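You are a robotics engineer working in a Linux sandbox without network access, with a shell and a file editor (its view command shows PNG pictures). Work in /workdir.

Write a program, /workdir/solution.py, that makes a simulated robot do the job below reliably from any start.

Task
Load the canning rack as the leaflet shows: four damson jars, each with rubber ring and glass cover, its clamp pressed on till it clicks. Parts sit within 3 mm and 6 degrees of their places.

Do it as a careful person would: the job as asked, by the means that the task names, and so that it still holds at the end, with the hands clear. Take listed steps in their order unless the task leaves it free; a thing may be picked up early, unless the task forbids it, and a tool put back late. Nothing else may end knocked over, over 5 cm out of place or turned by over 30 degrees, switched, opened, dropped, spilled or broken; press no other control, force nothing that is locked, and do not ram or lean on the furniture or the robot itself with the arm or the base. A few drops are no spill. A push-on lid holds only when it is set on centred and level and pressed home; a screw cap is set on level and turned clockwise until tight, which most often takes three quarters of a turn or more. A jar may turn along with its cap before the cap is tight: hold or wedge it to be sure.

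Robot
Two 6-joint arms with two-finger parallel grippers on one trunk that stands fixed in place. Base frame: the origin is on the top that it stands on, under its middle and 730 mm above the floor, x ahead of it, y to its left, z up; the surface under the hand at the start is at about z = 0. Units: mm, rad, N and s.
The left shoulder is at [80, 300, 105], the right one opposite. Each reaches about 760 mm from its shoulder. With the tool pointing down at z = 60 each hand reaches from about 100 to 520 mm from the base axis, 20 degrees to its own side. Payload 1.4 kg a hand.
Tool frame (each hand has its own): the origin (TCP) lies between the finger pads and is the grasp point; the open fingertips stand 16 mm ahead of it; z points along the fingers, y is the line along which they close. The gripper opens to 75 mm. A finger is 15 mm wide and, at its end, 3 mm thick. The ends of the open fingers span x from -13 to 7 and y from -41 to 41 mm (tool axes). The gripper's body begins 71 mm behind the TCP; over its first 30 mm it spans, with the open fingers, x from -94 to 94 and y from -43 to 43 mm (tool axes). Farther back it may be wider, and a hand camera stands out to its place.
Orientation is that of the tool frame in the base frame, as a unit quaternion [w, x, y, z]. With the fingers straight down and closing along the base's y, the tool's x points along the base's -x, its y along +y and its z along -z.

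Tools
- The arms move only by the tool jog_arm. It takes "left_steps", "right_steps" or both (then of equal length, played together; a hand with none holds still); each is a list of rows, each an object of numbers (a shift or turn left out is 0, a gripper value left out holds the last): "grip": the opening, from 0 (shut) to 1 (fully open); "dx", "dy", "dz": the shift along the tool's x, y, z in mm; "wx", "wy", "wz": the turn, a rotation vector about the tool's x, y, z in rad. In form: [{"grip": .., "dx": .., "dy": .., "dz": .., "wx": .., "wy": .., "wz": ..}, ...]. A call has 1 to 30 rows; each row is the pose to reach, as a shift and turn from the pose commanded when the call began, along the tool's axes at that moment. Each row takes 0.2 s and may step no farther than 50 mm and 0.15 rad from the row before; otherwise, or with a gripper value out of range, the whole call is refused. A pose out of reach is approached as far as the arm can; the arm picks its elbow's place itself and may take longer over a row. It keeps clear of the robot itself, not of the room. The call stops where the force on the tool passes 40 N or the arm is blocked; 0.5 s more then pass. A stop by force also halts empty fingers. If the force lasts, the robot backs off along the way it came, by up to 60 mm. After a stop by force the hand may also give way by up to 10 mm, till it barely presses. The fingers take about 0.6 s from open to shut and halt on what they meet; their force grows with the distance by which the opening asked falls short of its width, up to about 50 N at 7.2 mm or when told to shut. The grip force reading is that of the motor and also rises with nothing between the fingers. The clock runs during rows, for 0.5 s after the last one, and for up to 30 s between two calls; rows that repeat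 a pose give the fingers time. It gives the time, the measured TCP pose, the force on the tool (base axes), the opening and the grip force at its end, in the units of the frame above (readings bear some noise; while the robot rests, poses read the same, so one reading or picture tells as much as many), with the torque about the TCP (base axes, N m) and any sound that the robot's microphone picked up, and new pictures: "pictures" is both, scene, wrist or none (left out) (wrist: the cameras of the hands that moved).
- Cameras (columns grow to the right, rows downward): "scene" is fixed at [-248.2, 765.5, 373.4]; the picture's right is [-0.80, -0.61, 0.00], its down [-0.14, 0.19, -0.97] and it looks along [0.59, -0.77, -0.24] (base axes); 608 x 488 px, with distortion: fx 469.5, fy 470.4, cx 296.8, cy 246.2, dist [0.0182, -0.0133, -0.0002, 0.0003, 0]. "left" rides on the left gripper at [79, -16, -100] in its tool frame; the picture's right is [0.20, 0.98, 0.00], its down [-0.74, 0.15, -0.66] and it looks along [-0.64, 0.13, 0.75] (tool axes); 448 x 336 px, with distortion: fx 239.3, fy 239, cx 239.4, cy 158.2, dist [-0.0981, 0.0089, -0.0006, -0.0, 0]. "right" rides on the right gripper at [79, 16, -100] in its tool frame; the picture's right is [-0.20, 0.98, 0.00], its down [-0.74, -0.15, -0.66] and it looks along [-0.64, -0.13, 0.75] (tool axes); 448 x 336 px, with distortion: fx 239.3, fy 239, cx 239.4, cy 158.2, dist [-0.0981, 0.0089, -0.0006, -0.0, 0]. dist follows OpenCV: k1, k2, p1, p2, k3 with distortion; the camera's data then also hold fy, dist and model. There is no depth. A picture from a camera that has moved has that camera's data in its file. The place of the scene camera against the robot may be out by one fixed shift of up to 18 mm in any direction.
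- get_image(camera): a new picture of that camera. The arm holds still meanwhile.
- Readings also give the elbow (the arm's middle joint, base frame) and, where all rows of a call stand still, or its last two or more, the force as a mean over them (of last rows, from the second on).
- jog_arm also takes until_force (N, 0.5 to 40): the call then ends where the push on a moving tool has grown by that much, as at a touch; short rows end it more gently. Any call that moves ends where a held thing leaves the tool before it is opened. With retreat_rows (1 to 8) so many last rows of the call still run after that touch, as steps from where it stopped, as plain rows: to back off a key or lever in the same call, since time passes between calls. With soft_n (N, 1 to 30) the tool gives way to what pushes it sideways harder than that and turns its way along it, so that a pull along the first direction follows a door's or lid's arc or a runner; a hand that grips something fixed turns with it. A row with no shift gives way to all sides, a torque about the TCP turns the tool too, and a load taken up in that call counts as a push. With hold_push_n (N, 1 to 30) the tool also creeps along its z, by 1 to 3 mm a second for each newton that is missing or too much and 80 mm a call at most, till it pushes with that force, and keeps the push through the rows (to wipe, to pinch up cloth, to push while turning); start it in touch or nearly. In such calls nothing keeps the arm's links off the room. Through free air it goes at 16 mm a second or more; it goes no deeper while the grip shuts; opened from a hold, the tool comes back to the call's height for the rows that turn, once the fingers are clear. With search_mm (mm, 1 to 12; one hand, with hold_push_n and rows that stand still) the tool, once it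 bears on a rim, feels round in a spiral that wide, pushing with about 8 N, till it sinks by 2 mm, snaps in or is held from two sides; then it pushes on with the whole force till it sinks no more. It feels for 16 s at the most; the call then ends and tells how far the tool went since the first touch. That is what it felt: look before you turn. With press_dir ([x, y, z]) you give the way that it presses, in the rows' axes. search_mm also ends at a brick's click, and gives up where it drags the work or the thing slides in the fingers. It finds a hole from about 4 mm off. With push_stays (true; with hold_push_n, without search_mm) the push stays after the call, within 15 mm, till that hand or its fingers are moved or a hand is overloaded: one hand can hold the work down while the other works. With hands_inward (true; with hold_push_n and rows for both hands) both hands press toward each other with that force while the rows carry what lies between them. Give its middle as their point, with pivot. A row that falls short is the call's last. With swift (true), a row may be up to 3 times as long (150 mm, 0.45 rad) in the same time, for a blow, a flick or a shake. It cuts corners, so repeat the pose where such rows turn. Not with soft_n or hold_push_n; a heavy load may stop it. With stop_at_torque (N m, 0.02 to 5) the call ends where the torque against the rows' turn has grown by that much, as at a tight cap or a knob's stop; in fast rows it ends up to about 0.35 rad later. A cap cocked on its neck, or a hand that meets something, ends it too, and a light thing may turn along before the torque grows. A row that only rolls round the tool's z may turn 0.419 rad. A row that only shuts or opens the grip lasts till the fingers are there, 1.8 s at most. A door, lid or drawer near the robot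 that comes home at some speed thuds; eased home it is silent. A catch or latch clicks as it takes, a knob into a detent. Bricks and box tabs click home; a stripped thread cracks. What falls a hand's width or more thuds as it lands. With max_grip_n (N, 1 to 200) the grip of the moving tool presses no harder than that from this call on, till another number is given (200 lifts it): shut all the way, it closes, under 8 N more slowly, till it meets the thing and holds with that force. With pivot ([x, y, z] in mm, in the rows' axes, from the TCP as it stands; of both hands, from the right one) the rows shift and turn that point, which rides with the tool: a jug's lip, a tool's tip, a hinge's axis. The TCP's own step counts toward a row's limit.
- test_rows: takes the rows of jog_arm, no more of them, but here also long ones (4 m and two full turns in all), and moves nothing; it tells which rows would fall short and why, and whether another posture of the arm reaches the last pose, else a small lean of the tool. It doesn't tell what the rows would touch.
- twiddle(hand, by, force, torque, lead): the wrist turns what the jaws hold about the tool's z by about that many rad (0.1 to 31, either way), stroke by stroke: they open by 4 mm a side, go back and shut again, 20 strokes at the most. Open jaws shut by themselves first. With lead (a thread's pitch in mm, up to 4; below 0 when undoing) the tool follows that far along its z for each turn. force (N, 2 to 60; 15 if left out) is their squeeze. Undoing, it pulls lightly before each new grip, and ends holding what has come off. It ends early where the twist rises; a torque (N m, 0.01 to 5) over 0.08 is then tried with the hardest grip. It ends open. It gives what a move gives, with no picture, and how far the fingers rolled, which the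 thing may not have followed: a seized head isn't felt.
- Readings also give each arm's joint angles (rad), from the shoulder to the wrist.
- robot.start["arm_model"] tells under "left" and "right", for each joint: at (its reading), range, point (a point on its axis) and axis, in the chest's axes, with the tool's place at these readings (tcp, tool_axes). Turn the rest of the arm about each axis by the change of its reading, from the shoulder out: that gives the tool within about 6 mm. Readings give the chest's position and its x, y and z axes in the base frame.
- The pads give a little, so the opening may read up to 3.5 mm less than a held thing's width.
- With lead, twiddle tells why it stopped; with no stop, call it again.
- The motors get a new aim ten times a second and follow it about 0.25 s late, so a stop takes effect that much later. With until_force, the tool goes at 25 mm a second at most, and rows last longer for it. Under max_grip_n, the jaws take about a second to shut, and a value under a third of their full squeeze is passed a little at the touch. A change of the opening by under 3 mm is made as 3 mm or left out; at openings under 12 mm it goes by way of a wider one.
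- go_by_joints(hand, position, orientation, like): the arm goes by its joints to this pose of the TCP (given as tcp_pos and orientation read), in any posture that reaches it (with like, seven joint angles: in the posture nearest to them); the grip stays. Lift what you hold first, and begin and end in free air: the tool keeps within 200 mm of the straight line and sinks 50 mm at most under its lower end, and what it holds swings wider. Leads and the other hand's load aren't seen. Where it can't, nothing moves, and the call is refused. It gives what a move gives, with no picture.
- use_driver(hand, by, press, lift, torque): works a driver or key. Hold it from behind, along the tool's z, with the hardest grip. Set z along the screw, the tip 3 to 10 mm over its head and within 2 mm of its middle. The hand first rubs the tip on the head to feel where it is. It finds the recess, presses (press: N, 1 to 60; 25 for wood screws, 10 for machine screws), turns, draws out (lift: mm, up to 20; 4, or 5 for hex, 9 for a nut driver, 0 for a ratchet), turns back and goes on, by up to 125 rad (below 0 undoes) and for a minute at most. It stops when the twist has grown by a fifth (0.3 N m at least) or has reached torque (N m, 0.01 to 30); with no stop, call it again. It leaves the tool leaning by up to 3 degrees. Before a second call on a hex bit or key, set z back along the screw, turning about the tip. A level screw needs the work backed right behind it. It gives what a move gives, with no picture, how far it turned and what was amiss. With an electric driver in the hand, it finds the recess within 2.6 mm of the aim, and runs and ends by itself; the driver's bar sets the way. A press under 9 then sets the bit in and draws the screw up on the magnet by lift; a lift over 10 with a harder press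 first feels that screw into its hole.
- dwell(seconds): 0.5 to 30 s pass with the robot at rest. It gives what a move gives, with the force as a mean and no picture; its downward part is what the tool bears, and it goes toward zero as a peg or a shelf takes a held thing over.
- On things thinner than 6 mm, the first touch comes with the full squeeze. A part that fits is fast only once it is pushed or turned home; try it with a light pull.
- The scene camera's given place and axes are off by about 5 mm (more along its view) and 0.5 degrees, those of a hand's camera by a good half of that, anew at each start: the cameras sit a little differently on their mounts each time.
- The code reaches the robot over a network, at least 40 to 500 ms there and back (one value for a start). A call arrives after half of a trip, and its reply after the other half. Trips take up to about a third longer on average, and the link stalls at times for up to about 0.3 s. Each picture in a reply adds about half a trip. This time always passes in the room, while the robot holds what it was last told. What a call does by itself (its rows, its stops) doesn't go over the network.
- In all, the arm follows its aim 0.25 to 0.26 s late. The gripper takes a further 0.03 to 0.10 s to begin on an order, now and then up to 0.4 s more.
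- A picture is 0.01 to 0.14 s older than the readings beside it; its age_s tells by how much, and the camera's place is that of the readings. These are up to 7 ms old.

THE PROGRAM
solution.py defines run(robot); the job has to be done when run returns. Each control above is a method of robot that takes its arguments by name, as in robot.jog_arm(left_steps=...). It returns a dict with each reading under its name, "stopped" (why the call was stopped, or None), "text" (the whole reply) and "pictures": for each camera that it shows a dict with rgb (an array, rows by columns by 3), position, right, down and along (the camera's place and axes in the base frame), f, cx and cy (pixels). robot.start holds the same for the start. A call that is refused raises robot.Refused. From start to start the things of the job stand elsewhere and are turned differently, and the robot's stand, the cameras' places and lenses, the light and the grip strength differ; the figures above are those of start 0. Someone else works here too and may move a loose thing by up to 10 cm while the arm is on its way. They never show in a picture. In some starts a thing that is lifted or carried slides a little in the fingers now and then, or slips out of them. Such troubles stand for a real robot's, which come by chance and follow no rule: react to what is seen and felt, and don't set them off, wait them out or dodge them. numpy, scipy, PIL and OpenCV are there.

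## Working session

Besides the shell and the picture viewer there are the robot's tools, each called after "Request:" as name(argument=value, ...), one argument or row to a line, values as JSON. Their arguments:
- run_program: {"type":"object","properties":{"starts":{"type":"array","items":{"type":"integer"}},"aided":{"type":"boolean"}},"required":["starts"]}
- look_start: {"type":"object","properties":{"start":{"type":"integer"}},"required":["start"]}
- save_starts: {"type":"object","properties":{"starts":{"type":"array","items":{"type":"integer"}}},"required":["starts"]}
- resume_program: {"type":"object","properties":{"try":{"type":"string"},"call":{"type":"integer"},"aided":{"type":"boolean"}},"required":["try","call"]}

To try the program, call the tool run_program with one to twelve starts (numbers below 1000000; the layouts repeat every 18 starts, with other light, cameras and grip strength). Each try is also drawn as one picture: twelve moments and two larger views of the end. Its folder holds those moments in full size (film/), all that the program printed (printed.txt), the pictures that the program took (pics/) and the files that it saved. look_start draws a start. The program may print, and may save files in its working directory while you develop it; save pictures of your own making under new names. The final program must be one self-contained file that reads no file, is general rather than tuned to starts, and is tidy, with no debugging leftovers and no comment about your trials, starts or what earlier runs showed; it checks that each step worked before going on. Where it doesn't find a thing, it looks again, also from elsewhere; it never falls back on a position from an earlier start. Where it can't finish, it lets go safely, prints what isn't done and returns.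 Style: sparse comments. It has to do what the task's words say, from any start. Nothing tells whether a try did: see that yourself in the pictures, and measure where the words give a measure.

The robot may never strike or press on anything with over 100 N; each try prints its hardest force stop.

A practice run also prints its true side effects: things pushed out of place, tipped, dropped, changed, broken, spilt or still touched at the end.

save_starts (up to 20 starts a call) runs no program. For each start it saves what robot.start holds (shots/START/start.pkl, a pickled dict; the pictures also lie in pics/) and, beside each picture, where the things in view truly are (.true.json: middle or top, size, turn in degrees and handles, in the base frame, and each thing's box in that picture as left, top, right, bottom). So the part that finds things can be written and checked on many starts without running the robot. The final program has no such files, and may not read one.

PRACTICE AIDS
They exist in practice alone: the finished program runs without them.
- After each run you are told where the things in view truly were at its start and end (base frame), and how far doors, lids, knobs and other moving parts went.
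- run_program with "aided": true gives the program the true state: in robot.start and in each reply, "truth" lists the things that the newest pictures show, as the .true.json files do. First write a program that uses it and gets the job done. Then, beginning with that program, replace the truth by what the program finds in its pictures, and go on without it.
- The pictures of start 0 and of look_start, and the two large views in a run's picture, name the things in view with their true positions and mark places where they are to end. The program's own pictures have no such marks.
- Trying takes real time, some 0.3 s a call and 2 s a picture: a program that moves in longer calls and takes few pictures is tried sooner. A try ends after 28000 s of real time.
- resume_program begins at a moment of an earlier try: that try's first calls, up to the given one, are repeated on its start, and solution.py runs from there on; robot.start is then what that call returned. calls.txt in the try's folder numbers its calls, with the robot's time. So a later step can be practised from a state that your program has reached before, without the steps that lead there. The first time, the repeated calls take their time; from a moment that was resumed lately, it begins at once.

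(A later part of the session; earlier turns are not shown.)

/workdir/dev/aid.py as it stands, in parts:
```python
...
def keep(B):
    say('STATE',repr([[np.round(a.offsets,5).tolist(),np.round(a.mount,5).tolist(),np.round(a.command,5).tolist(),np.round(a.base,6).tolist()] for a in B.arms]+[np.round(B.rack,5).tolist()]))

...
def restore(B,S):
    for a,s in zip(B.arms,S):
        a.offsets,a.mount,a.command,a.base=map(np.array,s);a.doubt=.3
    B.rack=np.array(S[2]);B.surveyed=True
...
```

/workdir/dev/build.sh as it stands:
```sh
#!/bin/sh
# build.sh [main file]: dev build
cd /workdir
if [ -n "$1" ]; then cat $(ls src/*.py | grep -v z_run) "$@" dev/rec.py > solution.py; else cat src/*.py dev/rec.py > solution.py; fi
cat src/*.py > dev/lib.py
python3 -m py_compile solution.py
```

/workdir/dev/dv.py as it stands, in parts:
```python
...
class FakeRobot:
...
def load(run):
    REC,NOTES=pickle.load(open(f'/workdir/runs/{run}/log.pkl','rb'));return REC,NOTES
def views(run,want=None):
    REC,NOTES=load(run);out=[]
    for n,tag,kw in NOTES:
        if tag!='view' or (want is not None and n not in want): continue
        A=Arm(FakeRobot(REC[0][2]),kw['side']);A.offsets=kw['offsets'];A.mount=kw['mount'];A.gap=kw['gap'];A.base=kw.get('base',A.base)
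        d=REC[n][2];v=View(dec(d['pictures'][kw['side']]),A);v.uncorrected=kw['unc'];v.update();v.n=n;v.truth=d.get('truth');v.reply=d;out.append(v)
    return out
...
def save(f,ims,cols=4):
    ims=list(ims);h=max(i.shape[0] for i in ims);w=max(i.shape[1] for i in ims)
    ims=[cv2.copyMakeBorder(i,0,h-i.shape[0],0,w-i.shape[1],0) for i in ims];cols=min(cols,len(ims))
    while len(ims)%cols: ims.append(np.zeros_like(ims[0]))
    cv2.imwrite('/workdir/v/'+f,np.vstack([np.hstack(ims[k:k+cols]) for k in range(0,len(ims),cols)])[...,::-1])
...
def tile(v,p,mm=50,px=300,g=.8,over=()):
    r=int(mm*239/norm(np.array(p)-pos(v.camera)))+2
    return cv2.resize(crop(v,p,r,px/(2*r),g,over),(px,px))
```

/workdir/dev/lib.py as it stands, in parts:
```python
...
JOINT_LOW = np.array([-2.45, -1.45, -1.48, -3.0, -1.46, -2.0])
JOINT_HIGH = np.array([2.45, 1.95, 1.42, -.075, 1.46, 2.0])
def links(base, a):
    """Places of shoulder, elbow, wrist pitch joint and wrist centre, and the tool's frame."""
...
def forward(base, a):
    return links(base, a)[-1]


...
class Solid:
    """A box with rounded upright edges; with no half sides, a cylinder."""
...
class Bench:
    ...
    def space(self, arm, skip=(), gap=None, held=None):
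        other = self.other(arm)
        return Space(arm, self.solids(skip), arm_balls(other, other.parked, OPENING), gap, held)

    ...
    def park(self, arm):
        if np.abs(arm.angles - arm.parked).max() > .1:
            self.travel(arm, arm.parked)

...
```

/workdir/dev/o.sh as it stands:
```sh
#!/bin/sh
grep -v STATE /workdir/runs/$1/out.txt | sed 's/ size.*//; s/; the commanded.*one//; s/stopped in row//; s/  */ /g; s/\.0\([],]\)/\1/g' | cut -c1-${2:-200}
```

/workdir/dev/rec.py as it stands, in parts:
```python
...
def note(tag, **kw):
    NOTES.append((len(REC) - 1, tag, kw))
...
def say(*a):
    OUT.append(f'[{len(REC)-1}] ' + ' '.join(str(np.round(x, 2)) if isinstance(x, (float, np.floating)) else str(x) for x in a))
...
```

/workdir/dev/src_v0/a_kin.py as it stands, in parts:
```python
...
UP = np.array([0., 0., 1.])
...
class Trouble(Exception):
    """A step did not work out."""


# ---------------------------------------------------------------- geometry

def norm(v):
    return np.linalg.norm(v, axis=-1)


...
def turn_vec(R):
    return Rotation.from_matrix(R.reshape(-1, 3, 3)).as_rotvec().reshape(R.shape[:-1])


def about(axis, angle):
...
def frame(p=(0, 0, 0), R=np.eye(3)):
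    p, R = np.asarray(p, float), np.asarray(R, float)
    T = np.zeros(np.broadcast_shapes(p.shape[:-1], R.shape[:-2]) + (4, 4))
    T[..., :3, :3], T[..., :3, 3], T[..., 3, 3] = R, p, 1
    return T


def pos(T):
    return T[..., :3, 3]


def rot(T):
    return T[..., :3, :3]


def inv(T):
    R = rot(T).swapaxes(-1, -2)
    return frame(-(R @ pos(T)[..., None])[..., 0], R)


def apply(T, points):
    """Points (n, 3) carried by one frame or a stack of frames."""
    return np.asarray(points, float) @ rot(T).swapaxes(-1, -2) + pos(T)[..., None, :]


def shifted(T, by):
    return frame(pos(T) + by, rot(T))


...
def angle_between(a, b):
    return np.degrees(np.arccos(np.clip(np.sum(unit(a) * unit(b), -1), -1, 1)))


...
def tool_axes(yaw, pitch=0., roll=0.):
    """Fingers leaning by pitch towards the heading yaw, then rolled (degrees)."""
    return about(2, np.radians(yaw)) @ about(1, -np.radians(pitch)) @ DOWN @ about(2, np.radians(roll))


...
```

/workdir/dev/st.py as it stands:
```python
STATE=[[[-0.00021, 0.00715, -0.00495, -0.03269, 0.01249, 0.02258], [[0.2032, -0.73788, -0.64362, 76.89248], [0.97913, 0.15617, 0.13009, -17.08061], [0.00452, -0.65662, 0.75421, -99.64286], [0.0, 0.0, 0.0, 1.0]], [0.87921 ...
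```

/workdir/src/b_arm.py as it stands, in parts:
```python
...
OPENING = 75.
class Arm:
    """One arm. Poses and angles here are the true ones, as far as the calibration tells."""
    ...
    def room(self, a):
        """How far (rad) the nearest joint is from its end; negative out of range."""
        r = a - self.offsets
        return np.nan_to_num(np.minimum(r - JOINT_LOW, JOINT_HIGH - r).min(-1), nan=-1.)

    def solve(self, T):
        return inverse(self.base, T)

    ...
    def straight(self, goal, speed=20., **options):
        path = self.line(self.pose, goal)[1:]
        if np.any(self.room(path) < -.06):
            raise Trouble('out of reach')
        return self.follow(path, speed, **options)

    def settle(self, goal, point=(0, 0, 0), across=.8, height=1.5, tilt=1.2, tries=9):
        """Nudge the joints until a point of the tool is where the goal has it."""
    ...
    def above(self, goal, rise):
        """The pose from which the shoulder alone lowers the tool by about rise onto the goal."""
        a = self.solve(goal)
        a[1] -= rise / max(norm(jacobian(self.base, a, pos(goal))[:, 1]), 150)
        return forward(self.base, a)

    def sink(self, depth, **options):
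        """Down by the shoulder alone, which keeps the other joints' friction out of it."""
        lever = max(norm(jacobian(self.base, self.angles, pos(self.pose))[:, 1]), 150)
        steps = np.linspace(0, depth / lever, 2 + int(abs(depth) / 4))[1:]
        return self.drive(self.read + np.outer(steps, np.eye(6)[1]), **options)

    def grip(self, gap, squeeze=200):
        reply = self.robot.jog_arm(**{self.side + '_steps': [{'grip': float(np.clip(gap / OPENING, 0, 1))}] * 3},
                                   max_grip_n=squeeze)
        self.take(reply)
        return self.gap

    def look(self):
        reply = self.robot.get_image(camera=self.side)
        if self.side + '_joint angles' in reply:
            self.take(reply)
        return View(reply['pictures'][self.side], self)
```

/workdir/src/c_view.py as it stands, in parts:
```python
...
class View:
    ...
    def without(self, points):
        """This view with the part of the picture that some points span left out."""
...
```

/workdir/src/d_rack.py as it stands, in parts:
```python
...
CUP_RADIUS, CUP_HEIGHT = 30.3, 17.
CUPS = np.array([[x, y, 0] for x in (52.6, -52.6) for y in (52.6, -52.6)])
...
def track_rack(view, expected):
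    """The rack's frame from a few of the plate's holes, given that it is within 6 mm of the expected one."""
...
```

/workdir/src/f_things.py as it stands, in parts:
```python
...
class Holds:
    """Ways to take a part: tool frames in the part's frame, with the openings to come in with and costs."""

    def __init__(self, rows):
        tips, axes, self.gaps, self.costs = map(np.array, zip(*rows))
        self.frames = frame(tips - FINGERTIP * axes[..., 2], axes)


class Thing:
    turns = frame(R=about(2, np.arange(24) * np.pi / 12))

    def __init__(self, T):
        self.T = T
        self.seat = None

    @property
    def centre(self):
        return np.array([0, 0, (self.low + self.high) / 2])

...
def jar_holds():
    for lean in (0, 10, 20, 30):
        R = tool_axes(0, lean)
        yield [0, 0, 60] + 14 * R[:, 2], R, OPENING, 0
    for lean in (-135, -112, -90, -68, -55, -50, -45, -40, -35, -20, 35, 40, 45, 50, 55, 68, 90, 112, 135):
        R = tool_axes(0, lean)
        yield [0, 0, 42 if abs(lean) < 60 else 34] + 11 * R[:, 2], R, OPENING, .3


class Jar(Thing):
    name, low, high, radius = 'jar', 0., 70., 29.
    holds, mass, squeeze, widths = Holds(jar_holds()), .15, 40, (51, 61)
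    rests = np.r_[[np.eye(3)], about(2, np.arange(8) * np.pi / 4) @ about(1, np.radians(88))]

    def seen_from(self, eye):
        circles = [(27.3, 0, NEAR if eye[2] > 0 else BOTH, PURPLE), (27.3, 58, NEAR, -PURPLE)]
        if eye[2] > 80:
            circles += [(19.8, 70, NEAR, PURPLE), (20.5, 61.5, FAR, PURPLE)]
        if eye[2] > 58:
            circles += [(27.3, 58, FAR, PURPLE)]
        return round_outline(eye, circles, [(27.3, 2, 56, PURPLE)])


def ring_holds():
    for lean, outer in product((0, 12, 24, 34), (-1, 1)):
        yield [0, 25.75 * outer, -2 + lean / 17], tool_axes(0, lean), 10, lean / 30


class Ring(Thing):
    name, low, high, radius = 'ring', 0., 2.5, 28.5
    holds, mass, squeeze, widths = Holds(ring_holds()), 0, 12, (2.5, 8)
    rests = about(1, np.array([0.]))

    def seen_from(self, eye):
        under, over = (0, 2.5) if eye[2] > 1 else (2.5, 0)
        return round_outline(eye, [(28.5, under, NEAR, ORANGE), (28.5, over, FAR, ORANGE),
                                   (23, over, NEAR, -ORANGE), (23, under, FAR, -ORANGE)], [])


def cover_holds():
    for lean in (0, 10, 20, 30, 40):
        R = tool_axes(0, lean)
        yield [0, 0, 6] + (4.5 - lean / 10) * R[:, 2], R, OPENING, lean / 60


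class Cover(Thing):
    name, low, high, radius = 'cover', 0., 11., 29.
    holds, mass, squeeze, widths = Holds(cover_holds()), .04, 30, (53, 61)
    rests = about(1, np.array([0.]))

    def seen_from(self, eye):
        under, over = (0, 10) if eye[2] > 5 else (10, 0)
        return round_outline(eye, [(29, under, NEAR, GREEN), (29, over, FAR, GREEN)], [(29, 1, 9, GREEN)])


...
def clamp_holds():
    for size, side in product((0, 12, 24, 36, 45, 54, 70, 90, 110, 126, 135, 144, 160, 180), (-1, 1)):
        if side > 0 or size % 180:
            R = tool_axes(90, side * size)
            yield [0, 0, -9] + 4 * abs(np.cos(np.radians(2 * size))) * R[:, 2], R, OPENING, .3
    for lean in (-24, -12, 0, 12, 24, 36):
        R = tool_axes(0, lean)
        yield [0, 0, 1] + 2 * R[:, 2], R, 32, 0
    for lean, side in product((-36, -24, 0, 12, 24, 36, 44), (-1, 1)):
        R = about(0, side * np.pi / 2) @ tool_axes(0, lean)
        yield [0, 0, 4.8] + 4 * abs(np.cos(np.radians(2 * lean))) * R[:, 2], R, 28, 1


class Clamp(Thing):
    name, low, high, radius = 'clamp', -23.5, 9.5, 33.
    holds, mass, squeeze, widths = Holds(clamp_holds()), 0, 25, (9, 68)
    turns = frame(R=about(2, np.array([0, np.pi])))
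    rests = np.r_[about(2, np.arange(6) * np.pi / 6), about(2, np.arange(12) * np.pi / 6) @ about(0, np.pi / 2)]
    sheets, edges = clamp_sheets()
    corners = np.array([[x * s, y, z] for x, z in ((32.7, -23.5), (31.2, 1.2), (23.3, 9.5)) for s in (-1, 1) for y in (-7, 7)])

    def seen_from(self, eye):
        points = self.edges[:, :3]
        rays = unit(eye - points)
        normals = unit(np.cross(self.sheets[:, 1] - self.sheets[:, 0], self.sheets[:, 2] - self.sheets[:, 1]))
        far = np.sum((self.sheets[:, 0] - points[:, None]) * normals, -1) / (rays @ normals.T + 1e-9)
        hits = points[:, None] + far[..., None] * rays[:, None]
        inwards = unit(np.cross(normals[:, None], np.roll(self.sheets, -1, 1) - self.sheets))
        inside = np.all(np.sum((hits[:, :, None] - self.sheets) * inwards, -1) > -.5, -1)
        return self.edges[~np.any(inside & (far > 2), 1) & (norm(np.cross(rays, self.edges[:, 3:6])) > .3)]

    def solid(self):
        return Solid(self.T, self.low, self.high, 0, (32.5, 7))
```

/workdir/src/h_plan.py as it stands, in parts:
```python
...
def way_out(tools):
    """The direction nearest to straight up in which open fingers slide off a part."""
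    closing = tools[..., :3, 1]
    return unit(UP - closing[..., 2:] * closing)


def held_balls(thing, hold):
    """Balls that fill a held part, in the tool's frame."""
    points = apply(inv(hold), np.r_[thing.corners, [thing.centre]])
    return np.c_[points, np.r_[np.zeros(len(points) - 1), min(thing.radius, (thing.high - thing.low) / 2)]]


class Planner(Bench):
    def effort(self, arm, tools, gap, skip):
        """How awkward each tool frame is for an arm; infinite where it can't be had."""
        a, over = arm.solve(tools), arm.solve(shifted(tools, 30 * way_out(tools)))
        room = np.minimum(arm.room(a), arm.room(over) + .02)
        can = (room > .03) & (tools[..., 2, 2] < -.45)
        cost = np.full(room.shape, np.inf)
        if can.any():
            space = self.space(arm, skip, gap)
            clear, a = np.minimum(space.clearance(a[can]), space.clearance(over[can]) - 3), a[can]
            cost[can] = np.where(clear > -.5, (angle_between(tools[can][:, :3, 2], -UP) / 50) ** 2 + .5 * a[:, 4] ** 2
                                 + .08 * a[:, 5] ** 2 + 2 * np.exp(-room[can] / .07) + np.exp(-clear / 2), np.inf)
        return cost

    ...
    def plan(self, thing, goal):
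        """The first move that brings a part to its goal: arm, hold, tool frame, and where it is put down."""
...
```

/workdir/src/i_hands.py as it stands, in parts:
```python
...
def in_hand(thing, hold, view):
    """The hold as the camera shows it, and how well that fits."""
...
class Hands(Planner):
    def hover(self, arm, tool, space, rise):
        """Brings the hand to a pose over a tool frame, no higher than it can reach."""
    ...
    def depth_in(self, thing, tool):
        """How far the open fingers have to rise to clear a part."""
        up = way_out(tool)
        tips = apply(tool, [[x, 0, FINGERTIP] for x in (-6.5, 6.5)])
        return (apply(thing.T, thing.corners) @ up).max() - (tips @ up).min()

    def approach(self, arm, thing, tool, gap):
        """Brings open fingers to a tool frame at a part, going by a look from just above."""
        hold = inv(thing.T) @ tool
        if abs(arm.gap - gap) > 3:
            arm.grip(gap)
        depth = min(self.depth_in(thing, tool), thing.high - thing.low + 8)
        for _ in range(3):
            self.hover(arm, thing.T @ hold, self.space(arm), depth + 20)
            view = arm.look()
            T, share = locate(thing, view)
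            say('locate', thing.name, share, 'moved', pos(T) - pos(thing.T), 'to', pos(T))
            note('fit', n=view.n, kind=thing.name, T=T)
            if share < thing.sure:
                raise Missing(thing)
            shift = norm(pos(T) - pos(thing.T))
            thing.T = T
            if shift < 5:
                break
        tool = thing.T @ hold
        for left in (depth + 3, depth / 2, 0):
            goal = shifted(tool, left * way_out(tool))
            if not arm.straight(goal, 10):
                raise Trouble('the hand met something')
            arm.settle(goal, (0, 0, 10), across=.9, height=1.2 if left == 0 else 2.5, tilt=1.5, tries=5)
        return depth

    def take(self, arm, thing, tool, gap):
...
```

```bash
cd /workdir && python3 - <<'E'
p='src/f_things.py';s=open(p).read()
s=s.replace('''with the openings to come in with and costs."""''','''with the part's width there and a cost."""''')
s=s.replace('''        tips, axes, self.gaps, self.costs = map(np.array, zip(*rows))
''','''        tips, axes, self.widths, self.costs = map(np.array, zip(*rows))
        self.gaps = np.where(self.widths < 8, 10, np.minimum(self.widths + 18, OPENING))
''')
s=s.replace("14 * R[:, 2], R, OPENING, 0","14 * R[:, 2], R, 57, 0").replace("11 * R[:, 2], R, OPENING, .3","11 * R[:, 2], R, 57, .3")
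s=s.replace("tool_axes(0, lean), 10, lean / 30","tool_axes(0, lean), 5.5, lean / 30")
s=s.replace("R, OPENING, lean / 60","R, 57.5, lean / 60").replace("R[:, 2], R, OPENING, .3\n    for lean in (-24","R[:, 2], R, 63, .3\n    for lean in (-24")
s=s.replace("R, 32, 0","R, 14, 0").replace("R, 28, 1","R, 10, 1")
s=s.replace("holds, mass, squeeze, widths = Holds(jar_holds()), .15, 40, (51, 61)","holds, mass, squeeze = Holds(jar_holds()), .15, 40\n    sure, slack = .2, [2, .3, .5, .3, 3, 0]")
s=s.replace("holds, mass, squeeze, widths = Holds(ring_holds()), 0, 12, (2.5, 8)","holds, mass, squeeze = Holds(ring_holds()), 0, 12\n    sure, slack = .25, [2, .5, 1, 2, 2, 2]")
s=s.replace("holds, mass, squeeze, widths = Holds(cover_holds()), .04, 30, (53, 61)","holds, mass, squeeze = Holds(cover_holds()), .04, 30\n    sure, slack = .3, [2, .3, .5, .5, 2, 0]")
s=s.replace("holds, mass, squeeze, widths = Holds(clamp_holds()), 0, 25, (9, 68)","holds, mass, squeeze = Holds(clamp_holds()), 0, 25\n    sure, slack = .3, [2, .3, 1, .7, 3, .7]")
open(p,'w').write(s)
p='src/a_kin.py';s=open(p).read()
s=s.replace('''    """A step did not work out."""
''','''    """A step did not work out."""


class Missing(Trouble):
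    """A part is not where it was thought to be."""
''')
open(p,'w').write(s)
p='src/i_hands.py';s=open(p).read()
s=s[:s.index("        return depth\n")]+'''        return tool, depth

    def take(self, arm, thing, k, tool):
        """Takes a part up by one of its holds and returns the tool's frame in the part's."""
        tool, depth = self.approach(arm, thing, tool, thing.holds.gaps[k])
        off = inv(tool) @ arm.pose
        hold = inv(thing.T) @ tool @ frame(pos(off) * [1, 0, 1], about(1, turn_vec(rot(off))[1]))
        width = thing.holds.widths[k]
        arm.grip(0, thing.squeeze)
        say('shut', arm.gap, 'off', pos(off), np.degrees(turn_vec(rot(off))), TRUTH(thing, arm))
        if abs(arm.gap - width) < 3 + width / 20:
            arm.load = thing.mass
            arm.straight(shifted(arm.pose, 25 * way_out(tool)), 10)
        if abs(arm.gap - width) > 3 + width / 20:
            self.let_go(arm, thing.holds.gaps[k], depth + 15)
            raise Missing(thing)
        thing.T = arm.pose @ inv(hold)
        return hold

    def let_go(self, arm, gap, rise):
        arm.grip(gap)
        arm.load = 0.
        for part in (1, .6, .3):
            goal = shifted(arm.pose, part * rise * way_out(arm.pose))
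            if arm.room(arm.solve(goal)) > -.05:
                return arm.straight(goal, 10)

    def put(self, arm, thing, hold, goal, aim=None, sunk=0., drop=0.):
        """Sets a held part down at a frame; aim(view, goal) corrects that by what the camera shows."""
        gap = arm.gap
        tools = shifted(goal, [0, 0, drop]) @ thing.turns @ hold
        cost = self.effort(arm, tools, gap + 8, [thing], 3)
        if np.isinf(cost.min()):
            raise Trouble(f'the {thing.name} lies awkwardly in the hand')
        tool = tools[cost.argmin()]
        self.hover(arm, tool, self.space(arm, [thing], held=held_balls(thing, hold)), sunk + 22)
        view = arm.look()
        seen, share = in_hand(thing, hold, view)
        off = inv(hold) @ seen
        say('in hand', share, pos(off), np.degrees(turn_vec(rot(off))), 'gap', arm.gap, 'at', (view.tool @ inv(seen) @ np.r_[thing.centre, 1])[:3], TRUTH(thing, arm))
        note('fit', n=view.n, kind=thing.name, T=view.tool @ inv(seen))
        if share > thing.sure:
            hold = seen
        T = view.tool @ inv(hold)
        if aim:
            goal = aim(view.without(apply(T, thing.corners)), goal)
        tools = goal @ thing.fine_turns @ hold
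        tool = tools[np.argmin(norm(turn_vec(rot(tools) @ rot(tool).T)))]
        foot = apply(inv(hold), [[0, 0, thing.low]])[0]
        entry = shifted(tool, [0, 0, sunk + drop])
        start = arm.above(entry, 4.5)
        arm.straight(shifted(start, [0, 0, 2]), 8)
        ok = arm.settle(start, foot, across=.5, height=1.5, tilt=1.5, tries=12)
        say('entry', ok, apply(arm.pose, [foot])[0] - apply(start, [foot])[0], 'want', pos(goal), TRUTH(thing, arm, 1))
        down = (apply(arm.pose, [foot]) - apply(entry, [foot]))[0, 2]
        arm.sink(down + (0 if drop else 2.5), touching=not drop)
        if sunk:
            arm.straight(shifted(tool, [0, 0, -2.5]), 6, touching=True)
        say('down', apply(arm.pose, [foot])[0] - apply(tool, [foot])[0], arm.force, TRUTH(thing, arm, 1))
        thing.T = tool @ inv(hold)
        return tool

    def release(self, arm, thing, tool):
        self.let_go(arm, min(arm.gap + (6 if arm.gap < 8 else 14), OPENING), self.depth_in(thing, tool) + 20)
        say('left', TRUTH(thing, arm, 1), arm.sounds)

    def carry(self, thing, goal, **how):
        """Moves a part to its goal, putting it down on the way if no one hold will do."""
        for _ in range(5):
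            arm, k, tool, stop = self.plan(thing, goal)
            say('---', thing.name, thing.middle, arm.side, 'hold', k, 'lean', angle_between(tool[:3, 2], -UP), 'stop', None if stop is None else (pos(stop), angle_between(stop[:3, 2], UP)))
            hold = self.take(arm, thing, k, tool)
            if stop is None:
                return arm, self.put(arm, thing, hold, goal, **how)
            self.release(arm, thing, self.put(arm, thing, hold, stop))
        raise Trouble(f'the {thing.name} did not get there')
'''
open(p,'w').write(s)
p='src/h_plan.py';s=open(p).read()
s=s.replace("def effort(self, arm, tools, gap, skip):","def effort(self, arm, tools, gap, skip, leeway=0):")
s=s.replace("can = (room > .03)","can = (room > .03 - .02 * leeway)").replace("np.where(clear > -.5,","np.where(clear > -.5 - leeway,")
open(p,'w').write(s)
p='src/f_things.py';s=open(p).read()
s=s.replace("    turns = frame(R=about(2, np.arange(24) * np.pi / 12))\n","    turns, fine_turns = (frame(R=about(2, np.arange(n) * 2 * np.pi / n)) for n in (24, 360))\n")
s=s.replace("    turns = frame(R=about(2, np.array([0, np.pi])))","    turns = fine_turns = frame(R=about(2, np.array([0, np.pi])))")
open(p,'w').write(s)
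E
cat >> dev/aid.py <<'E'
NAMES={'jar':'damson jar','ring':'rubber sealing ring','cover':'glass jar cover','clamp':'spring clamp'}
def TRUTH(thing,arm,look=0):
    if not arm.robot.truth: return ''
    if look: arm.look()
    L=[t for t in arm.robot.truth if t['name']==NAMES[thing.name]]
    if not L: return 'TRUE none'
    t=min(L,key=lambda t:norm(np.array(t['centre'])-pos(arm.pose)));return f"TRUE {t['centre']} t{t['tilt']} y{t['yaw']}"
def at(B,K,c,R=np.eye(3)):
    t=K(None);t.T=frame(np.array(c,float)-R@t.centre,R);B.things.append(t);return t
def furnish(B,rx,ry):
    for x,y in product((-85,15),(-190,-285)): at(B,Ring,[rx+x,ry+y,27.25]);B.fixtures.append(Solid(frame([rx+x,ry+y,0]),12,31,21.3))
    for x,y in (-85,395),(15,395),(115,295),(115,195): at(B,Cover,[rx+x,ry+y,28.5]);B.fixtures.append(Solid(frame([rx+x,ry+y,0]),12,26,19))
def of(B,K): return [t for t in B.things if type(t) is K]
def lying(yaw,s=1): return about(2,np.radians(yaw))@about(0,-s*np.pi/2)
E
cat > dev/e15.py <<'E'
def run(robot):
    B=Hands(robot);restore(B,STATE);furnish(B,377,0)
    for c in [392,195,47],[369,305,47],[175,226,35]: at(B,Jar,c)
    at(B,Jar,[147,124,28],about(2,np.pi)@about(1,np.radians(88)))
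    for c,y in ([237,-346,19],150),([491,-453,19],135),([503,-146,19],-173),([516,-299,19],-179): at(B,Clamp,c,lying(y))
    def aim(cup):
        def f(view,goal):
            T=track_rack(view,B.rack);say('rack',None if T is None else pos(T)-pos(B.rack))
            return goal if T is None else shifted(goal,apply(T,[cup])[0]-pos(goal))
        return f
    for jar,cup in zip(of(B,Jar),CUPS):
        arm,tool=B.carry(jar,B.rack@frame(cup),aim=aim(cup),sunk=CUP_HEIGHT)
        B.release(arm,jar,tool)
    keep(B)
E
dev/build.sh dev/aid.py dev/st.py dev/e15.py; grep -n "def lying" -r dev/*.py | head
```

```text
dev/aid.py:52:def lying(yaw,s=1): return about(2,np.radians(yaw))@about(0,-s*np.pi/2)
dev/t.py:11:def lying(c,yaw,s): 
```

Request:
resume_program(
  try="014_start2",
  call=38,
  aided=true,
)

```text
start 2: the program ran to its end; ended at 206 s after 88 calls; force stops 0; side effects: none; picture: runs/019_start2/film.png
truly, at the start (base frame, mm): damson jar middle [147.0, 124.0, 28.0], turned 91.0 degrees; rubber sealing ring middle [292.0, -190.0, 27.0], turned -90.0 degrees; glass jar cover middle [292.0, 395.0, 29.0], turned -90.0 degrees; rubber sealing ring middle [292.0, -285.0, 27.0], turned -90.0 degrees; glass jar cover middle [392.0, 395.0, 29.0], turned -90.0 degrees; damson jar middle [392.0, 195.0, 47.0], turned -81.0 degrees; rubber sealing ring middle [392.0, -190.0, 27.0], turned -90.0 degrees; glass jar cover middle [492.0, 295.0, 29.0], turned -90.0 degrees; damson jar middle [369.0, 305.0, 47.0], turned -69.0 degrees; rubber sealing ring middle [392.0, -285.0, 27.0], turned -90.0 degrees; glass jar cover middle [492.0, 195.0, 29.0], turned -90.0 degrees; spring clamp middle [237.0, -346.0, 19.0], turned 150.0 degrees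; spring clamp middle [491.0, -453.0, 19.0], turned 135.0 degrees; spring clamp middle [503.0, -146.0, 19.0], turned -173.0 degrees; spring clamp middle [516.0, -299.0, 19.0], turned -179.0 degrees; canning leaflet middle [651.0, 355.0, 133.0], turned -90.0 degrees
truly, at the end (base frame, mm): damson jar middle [147.0, 124.0, 28.0], turned 91.0 degrees; rubber sealing ring middle [292.0, -190.0, 27.0], turned -90.0 degrees; glass jar cover middle [292.0, 395.0, 29.0], turned -90.0 degrees; damson jar middle [325.0, 53.0, 53.0], turned -96.0 degrees; rubber sealing ring middle [292.0, -285.0, 27.0], turned -90.0 degrees; glass jar cover middle [392.0, 395.0, 29.0], turned -90.0 degrees; damson jar middle [430.0, 52.0, 53.0], turned -97.0 degrees; rubber sealing ring middle [392.0, -190.0, 27.0], turned -90.0 degrees; glass jar cover middle [492.0, 295.0, 29.0], turned -90.0 degrees; damson jar middle [429.0, -52.0, 53.0], turned -113.0 degrees; rubber sealing ring middle [392.0, -285.0, 27.0], turned -90.0 degrees; glass jar cover middle [492.0, 195.0, 29.0], turned -90.0 degrees; spring clamp middle [237.0, -346.0, 19.0], turned 150.0 degrees; spring clamp middle [503.0, -146.0, 19.0], turned -173.0 degrees; spring clamp middle [516.0, -299.0, 19.0], turned -179.0 degrees; canning rack middle [377.0, 0.0, 34.0], turned -90.0 degrees
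     ~~~~^^^^^^^^^^^^
  File "solution.py", line 1430, in run
    arm,tool=B.carry(jar,B.rack@frame(cup),aim=aim(cup),sunk=CUP_HEIGHT)
             ~~~~~~~^^^^^^^^^^^^^^^^^^^^^^^^^^^^^^^^^^^^^^^^^^^^^^^^^^^^
  File "solution.py", line 1361, in carry
    hold = self.take(arm, thing, k, tool)
  File "solution.py", line 1294, in take
    tool, depth = self.approach(arm, thing, tool, thing.holds.gaps[k])
                  ~~~~~~~~~~~~~^^^^^^^^^^^^^^^^^^^^^^^^^^^^^^^^^^^^^^^
  File "solution.py", line 1273, in approach
    self.hover(arm, thing.T @ hold, self.space(arm), depth + 20)
    ~~~~~~~~~~^^^^^^^^^^^^^^^^^^^^^^^^^^^^^^^^^^^^^^^^^^^^^^^^^^
  File "solution.py", line 1255, in hover
    self.travel(arm, a, space)
    ~~~~~~~~~~~^^^^^^^^^^^^^^^
  File "solution.py", line 1068, in travel
    raise Trouble('the arm was stopped on its way')
<run_path>.Trouble: the arm was stopped on its way
```

```bash
cd /workdir && dev/o.sh 019_start2 | head -50; python3 - <<'E'
import sys
sys.path.insert(0,'/workdir/dev')
from dv import *
REC,N=load('019_start2')
for n,k,d in REC[-4:]: print(n,len(list(k.values())[0]),d['text'][:700],'\n')
E
```

```text
[0] --- jar [392. 195. 47.] left hold 2 lean 20.0 stop None
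[5] locate jar 0.31 moved [1.04 1.71 0.01] to [393.04 196.71 12.01]
[14] shut 57.1 off [0.78 0.31 0.33] [ 0.16 0. -0.06] TRUE [392, 196, 47] t1 y-81.0
[17] in hand 0.43 [2.07 0.05 0.19] [-0.17 -0.79 -0. ] gap 57.1 at [433.65 52.06 95.58] TRUE [431, 51, 95] t1 y-96.0
[17] rack [0.32 0.13 0.28]
[24] entry True [ 0.25 -0. 1.04] want [431.99 52.78 18.2 ] TRUE [430, 51, 75] t2 y-97.0
[27] down [-0.2 0.75 1.05] [ 3.6 -2.3 0.2] TRUE [430, 52, 54] t1 y-96.0
[30] left TRUE [430, 52, 53] t0 y-97.0 
[30] --- jar [369. 305. 47.] left hold 3 lean 30.0 stop None
[34] locate jar 0.36 moved [ 0.59 0.95 -0.02] to [369.59 305.95 11.98]
[42] shut 56.8 off [-0.25 0.5 0.6 ] [-0.31 -0.19 0.09] TRUE [369, 305, 47] t0 y-68.0
[47] in hand 0.23 [ 5.02 -0.13 0. ] [-0.02 4. 0. ] gap 56.8 at [436.84 -55.76 96.86] TRUE [431, -54, 96] t1 y-114.0
[47] rack [0.03 1.68 0.76]
[51] entry True [ 0.11 -0.17 -1.11] want [431.7 -50.77 18.83] TRUE [425, -49, 73] t4 y-114.0
[54] down [ 5.59 -5.27 1.53] [ 3.9 -2.7 1.7] TRUE [430, -54, 54] t2 y-113.0
[57] left TRUE [429, -52, 53] t0 y-113.0 
[57] --- jar [175. 226. 35.] left hold 1 lean 10.0 stop None
[60] locate jar 0.24 moved [ 1. -0.69 0. ] to [176. 225.31 0. ]
[68] shut 56.4 off [-0.52 0.45 1.25] [-0.2 0.27 -0.07] TRUE [175, 226, 35] t0 y-51.0
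[71] in hand 0.29 [ 2.81 -0.12 0.02] [-0.09 1.94 0. ] gap 56.4 at [328.68 52.85 91.78] TRUE [324, 55, 91] t1 y-96.0
[71] rack [ 0.64 -0.24 0.72]
[78] entry True [-0.41 -0.29 -0.36] want [327.03 52.44 18.72] TRUE [323, 54, 75] t2 y-96.0
[81] down [ 2.85 -1.73 -0.17] [ 2.6 -1.6 1.4] TRUE [325, 53, 54] t1 y-96.0
[84] left TRUE [325, 53, 53] t0 y-96.0 
[84] --- jar [147. 124. 28.] left hold 16 lean 44.99 stop None
Traceback (most recent call last):
 File "solution.py", line 1468, in run
 try: _run(Rec(robot))
 ~~~~^^^^^^^^^^^^
 File "solution.py", line 1430, in run
 arm,tool=B.carry(jar,B.rack@frame(cup),aim=aim(cup),sunk=CUP_HEIGHT)
 ~~~~~~~^^^^^^^^^^^^^^^^^^^^^^^^^^^^^^^^^^^^^^^^^^^^^^^^^^^^
 File "solution.py", line 1361, in carry
 hold = self.take(arm, thing, k, tool)
 File "solution.py", line 1294, in take
 tool, depth = self.approach(arm, thing, tool, thing.holds.gaps[k])
 ~~~~~~~~~~~~~^^^^^^^^^^^^^^^^^^^^^^^^^^^^^^^^^^^^^^^
 File "solution.py", line 1273, in approach
 self.hover(arm, thing.T @ hold, self.space(arm), depth + 20)
 ~~~~~~~~~~^^^^^^^^^^^^^^^^^^^^^^^^^^^^^^^^^^^^^^^^^^^^^^^^^^
 File "solution.py", line 1255, in hover
 self.travel(arm, a, space)
 ~~~~~~~~~~~^^^^^^^^^^^^^^^
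 File "solution.py", line 1068, in travel
 raise Trouble('the arm was stopped on its way')
<run_path>.Trouble: the arm was stopped on its way

cpu 3
jog_arm 3 time_s: 198.6
left_tcp_pos: [328.7, 60.3, 126.3]
left_orientation: [0.045, 0.395, 0.917, -0.032]
left_force: [-2.5, 1.0, -2.1]
left_mean force: [-2.84, 1.93, -2.05]
left_wrist_torque: [-0.02, -0.06, 0.02]
left_finger_gap: 75.0
left_finger_force: 0.0
left_joint angles: [0.724, 0.417, 0.0, 1.3, 1.318, 1.539, -0.087]
left_elbow: [154.8, 216.2, 346.1]
right_tcp_pos: [231.1, -505.0, 307.1]
right_orientation: [0.399, 0.34, 0.829, -0.193]
right_force: [-0.7, 0.0, -0.5]
right_mean force: [0.27, -0.39, -0.04]
right_wrist_torque: [-0.02, 0.02, -0.03]
right_finger_gap: 75.0
right_finger_force: 0.1
right_joint angles: [-0.881, -0.476, 0.0, 1.66, 1.042, 1.538, -0.087]
right_elbow: [-4.0, -221.9, 340.0]
l 

jog_arm 26 time_s: 204.8
left_tcp_pos: [147.2, 144.1, 99.3]
left_orientation: [0.113, 0.926, 0.04, 0.358]
left_force: [1.5, -0.1, 1.0]
left_wrist_torque: [0.02, 0.07, 0.04]
left_finger_gap: 75.0
left_finger_force: 0.1
left_joint angles: [1.977, -0.398, 0.0, 2.555, 1.126, 2.332, -1.021]
left_elbow: [93.0, 376.1, 348.0]
left hand out of reach, approached as far as the arm can: row 25 (row 25: the arm would meet the robot's body; short by 13.0 mm and 0.035 rad)
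right_tcp_pos: [231.1, -505.0, 307.2]
right_orientation: [0.399, 0.34, 0.829, -0.193]
right_force: [-0.3, -0.6, -0.2]
right_wrist_torque: [-0.01, 0.03, -0.01]
right_finger_gap: 75.0
right_finger_force: 0.1
right_joint angles: [-0.881, -0.478, 0.0,  

jog_arm 3 time_s: 205.6
left_tcp_pos: [147.1, 143.6, 99.2]
left_orientation: [0.114, 0.926, 0.04, 0.358]
left_force: [1.3, 0.4, 1.0]
left_wrist_torque: [0.03, 0.03, 0.06]
left_finger_gap: 75.0
left_finger_force: 0.0
left_joint angles: [1.977, -0.398, 0.0, 2.555, 1.122, 2.332, -1.021]
left_elbow: [93.0, 376.1, 348.0]
left hand out of reach, approached as far as the arm can: row 1 (row 1: the arm would meet the robot's body; short by 13.0 mm and 0.035 rad)
right_tcp_pos: [231.1, -505.0, 307.2]
right_orientation: [0.399, 0.34, 0.829, -0.193]
right_force: [0.4, -0.9, 0.5]
right_wrist_torque: [-0.04, -0.03, 0.01]
right_finger_gap: 75.0
right_finger_force: 0.0
right_joint angles: [-0.881, -0.478, 0.0, 1.66, 

jog_arm 3 time_s: 206.4
left_tcp_pos: [147.1, 143.7, 99.2]
left_orientation: [0.114, 0.926, 0.04, 0.358]
left_force: [0.2, -0.3, 0.8]
left_wrist_torque: [0.02, -0.02, 0.06]
left_finger_gap: 75.0
left_finger_force: 0.2
left_joint angles: [1.977, -0.398, 0.0, 2.555, 1.122, 2.332, -1.021]
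left_elbow: [93.0, 376.1, 348.0]
left hand out of reach, approached as far as the arm can: row 1 (row 1: the arm would meet the robot's body; short by 14.0 mm and 0.035 rad)
right_tcp_pos: [231.1, -505.0, 307.2]
right_orientation: [0.399, 0.34, 0.829, -0.193]
right_force: [-0.3, 1.0, -0.3]
right_wrist_torque: [-0.02, 0.02, -0.05]
right_finger_gap: 75.0
right_finger_force: 0.0
right_joint angles: [-0.881, -0.478, 0.0, 1. 
```

```bash
cd /workdir && cat > dev/fits.py <<'E'
import sys
sys.path.insert(0,'/workdir/dev')
from dv import *
K={'jar':Jar,'ring':Ring,'cover':Cover,'clamp':Clamp}
def show(run,kind=None,lo=0,hi=10**9,out='a.png',px=380,cols=4,mm=55,g=.75,mx=12):
    REC,N=load(run);F=[kw for n,t,kw in N if t=='fit' and (kind in (None,kw['kind'])) and lo<=kw['n']<=hi][:mx]
    V={v.n:v for v in views(run,{f['n'] for f in F})};ims=[]
    for f in F:
        th=K[f['kind']](f['T']);ims.append(tile(V[f['n']],th.middle,mm,px,g,[(th,th.T,(0,255,0))]))
    save(out,ims,cols)
if __name__=='__main__':
    a=sys.argv;show(a[1],None if a[2]=='-' else a[2],*map(int,a[3:5]))
E
python3 -c "
import sys;sys.path.insert(0,'dev')
from fits import *
show('019_start2','jar',px=500,cols=3)
REC,N=load('019_start2');A=Arm(FakeRobot(REC[-1][2]),'left');print(np.degrees(A.read));print([x.round() for x in links(A.base,A.read)[:4]], apply(A.pose,[pos(A.mount)]))
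print(REC[0][2].keys()); print(REC[0][2]['arm_model'].keys() if 'arm_model' in REC[0][2] else '')
"
```

```text
[-113.28  -22.81   56.38  -25.71   43.62  -58.5 ]
[array([ 52., 282., 105.]), array([ 93., 376., 348.]), array([ -1., 158., 263.]), array([  3., 167., 190.])] [[138.26 190.02 217.91]]
dict_keys(['stopped', 'text', 'time_s', 'left_tcp_pos', 'left_orientation', 'left_force', 'left_wrist_torque', 'left_finger_gap', 'left_finger_force', 'left_joint angles', 'left_elbow', 'right_tcp_pos', 'right_orientation', 'right_force', 'right_wrist_torque', 'right_finger_gap', 'right_finger_force', 'right_joint angles', 'right_elbow', "right joints allow a turn about the tool's z of", 'chest position', 'chest axes', 'truth', 'pictures', 'arm_model'])
dict_keys(['left', 'right'])
```

View /workdir/v/a.png

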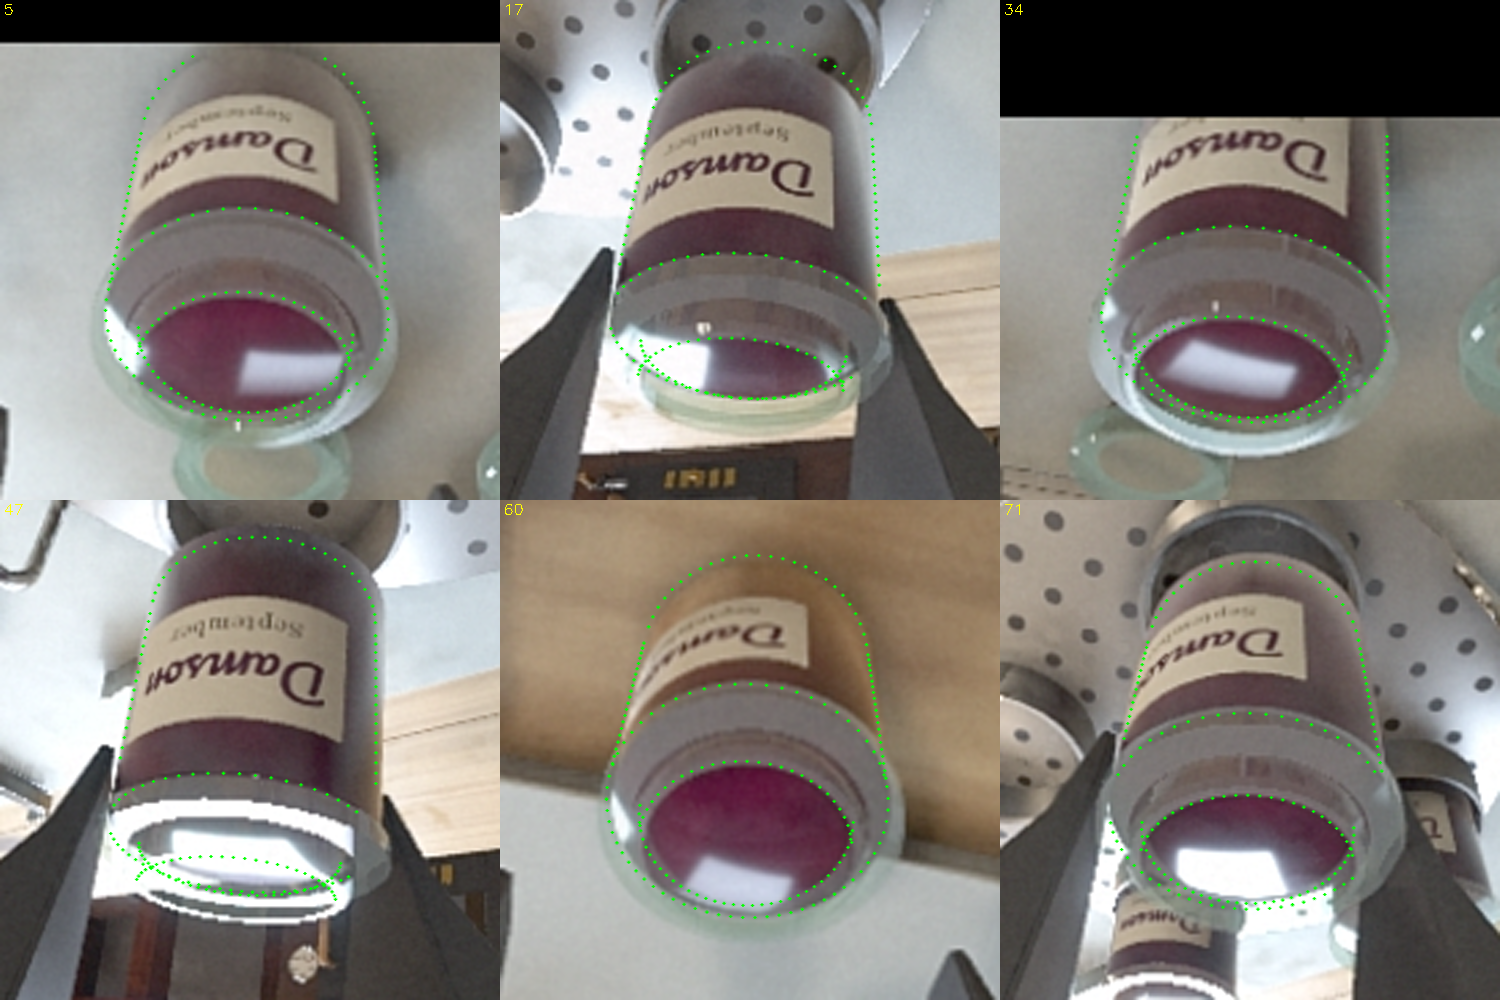

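```bash
cd /workdir
cat > dev/e16.py <<'E'
def run(robot):
    B=Hands(robot);L,R=B.arms;rng=np.random.default_rng(int(abs(L.read[0])*1e6)%1000)
    for A in (R,L): B.park(A)
    for A in (L,R):
      for k in range(130):
        while True:
            g=rng.uniform(JOINT_LOW+.05,JOINT_HIGH-.05)
            if k%3: g[0]=-A.sign*rng.uniform(.8,2.4)
            T=forward(A.base,g)
            if T[2,2]<-.4 and 10<T[2,3]<250 and norm(pos(T)[:2]-pos(A.base)[:2])<(330 if k%3 else 220): break
        mid=A.command.copy();mid[0]=np.clip(g[0],-1,1)
        part=np.r_[np.linspace(A.command,mid,7)[1:],np.linspace(mid,g,25)[1:]]
        steps=inv(forward(A.base,A.command))@forward(A.base,part)
        rows=[dict(zip(('dx','dy','dz','wx','wy','wz'),row)) for row in np.c_[pos(steps),turn_vec(rot(steps))].tolist()]
        try: r=robot.test_rows(**{A.side+'_steps':rows})
        except robot.Refused as e: say('refused',e);continue
        note('probe',side=A.side,part=part,text=r['text'])
E
dev/build.sh dev/aid.py dev/e16.py
```

```text
(no output)
```

Request:
run_program(
  starts=[2],
  aided=true,
)

```text
start 2: the program ran to its end; ended at 32 s after 262 calls; force stops 0; side effects: none; picture: runs/020_start2/film.png
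truly, at the start (base frame, mm): damson jar middle [147.0, 124.0, 28.0], turned 91.0 degrees; rubber sealing ring middle [292.0, -190.0, 27.0], turned -90.0 degrees; glass jar cover middle [292.0, 395.0, 29.0], turned -90.0 degrees; rubber sealing ring middle [292.0, -285.0, 27.0], turned -90.0 degrees; glass jar cover middle [392.0, 395.0, 29.0], turned -90.0 degrees; damson jar middle [392.0, 195.0, 47.0], turned -81.0 degrees; rubber sealing ring middle [392.0, -190.0, 27.0], turned -90.0 degrees; glass jar cover middle [492.0, 295.0, 29.0], turned -90.0 degrees; damson jar middle [369.0, 305.0, 47.0], turned -69.0 degrees; rubber sealing ring middle [392.0, -285.0, 27.0], turned -90.0 degrees; glass jar cover middle [492.0, 195.0, 29.0], turned -90.0 degrees; spring clamp middle [237.0, -346.0, 19.0], turned 150.0 degrees; spring clamp middle [491.0, -453.0, 19.0], turned 135.0 degrees; spring clamp middle [503.0, -146.0, 19.0], turned -173.0 degrees; spring clamp middle [516.0, -299.0, 19.0], turned -179.0 degrees; canning leaflet middle [651.0, 355.0, 133.0], turned -90.0 degrees
truly, at the end (base frame, mm): damson jar middle [147.0, 124.0, 28.0], turned 91.0 degrees; rubber sealing ring middle [292.0, -190.0, 27.0], turned -90.0 degrees; glass jar cover middle [292.0, 395.0, 29.0], turned -90.0 degrees; rubber sealing ring middle [292.0, -285.0, 27.0], turned -90.0 degrees; glass jar cover middle [392.0, 395.0, 29.0], turned -90.0 degrees; damson jar middle [392.0, 195.0, 47.0], turned -81.0 degrees; rubber sealing ring middle [392.0, -190.0, 27.0], turned -90.0 degrees; glass jar cover middle [492.0, 295.0, 29.0], turned -90.0 degrees; damson jar middle [369.0, 305.0, 47.0], turned -69.0 degrees; rubber sealing ring middle [392.0, -285.0, 27.0], turned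 -90.0 degrees; glass jar cover middle [492.0, 195.0, 29.0], turned -90.0 degrees; spring clamp middle [237.0, -346.0, 19.0], turned 150.0 degrees; spring clamp middle [491.0, -453.0, 19.0], turned 135.0 degrees; spring clamp middle [503.0, -146.0, 19.0], turned -173.0 degrees
```

```bash
cd /workdir && head -5 runs/020_start2/out.txt; python3 - <<'E'
import sys,collections
sys.path.insert(0,'/workdir/dev')
from dv import *
REC,N=load('020_start2');P=[kw for n,t,kw in N if t=='probe']
for p in P[:5]: print(p['text'][:900],'\n')
c=collections.Counter(re.sub(r'[-\d.]+','#',m) for p in P for m in re.findall(r'row \d+: [^;)]*',p['text']));print(c)
E
```

```text
cpu 1
every row is in reach 

every row is in reach 

every row is in reach 

left hand would fall short: row 24, 25, 26, 27, 28, 29, 30 (row 24: the arm would meet the robot's body; short by 12.0 mm and 0.087 rad; no clear posture reaches the last pose from here) 

every row is in reach 

Counter({"row #: the arm would meet the robot's body": 127, 'row #: joint # at its end (# is at the shoulder': 31, 'row #: joint #, # at its end (# is at the shoulder': 2})
```

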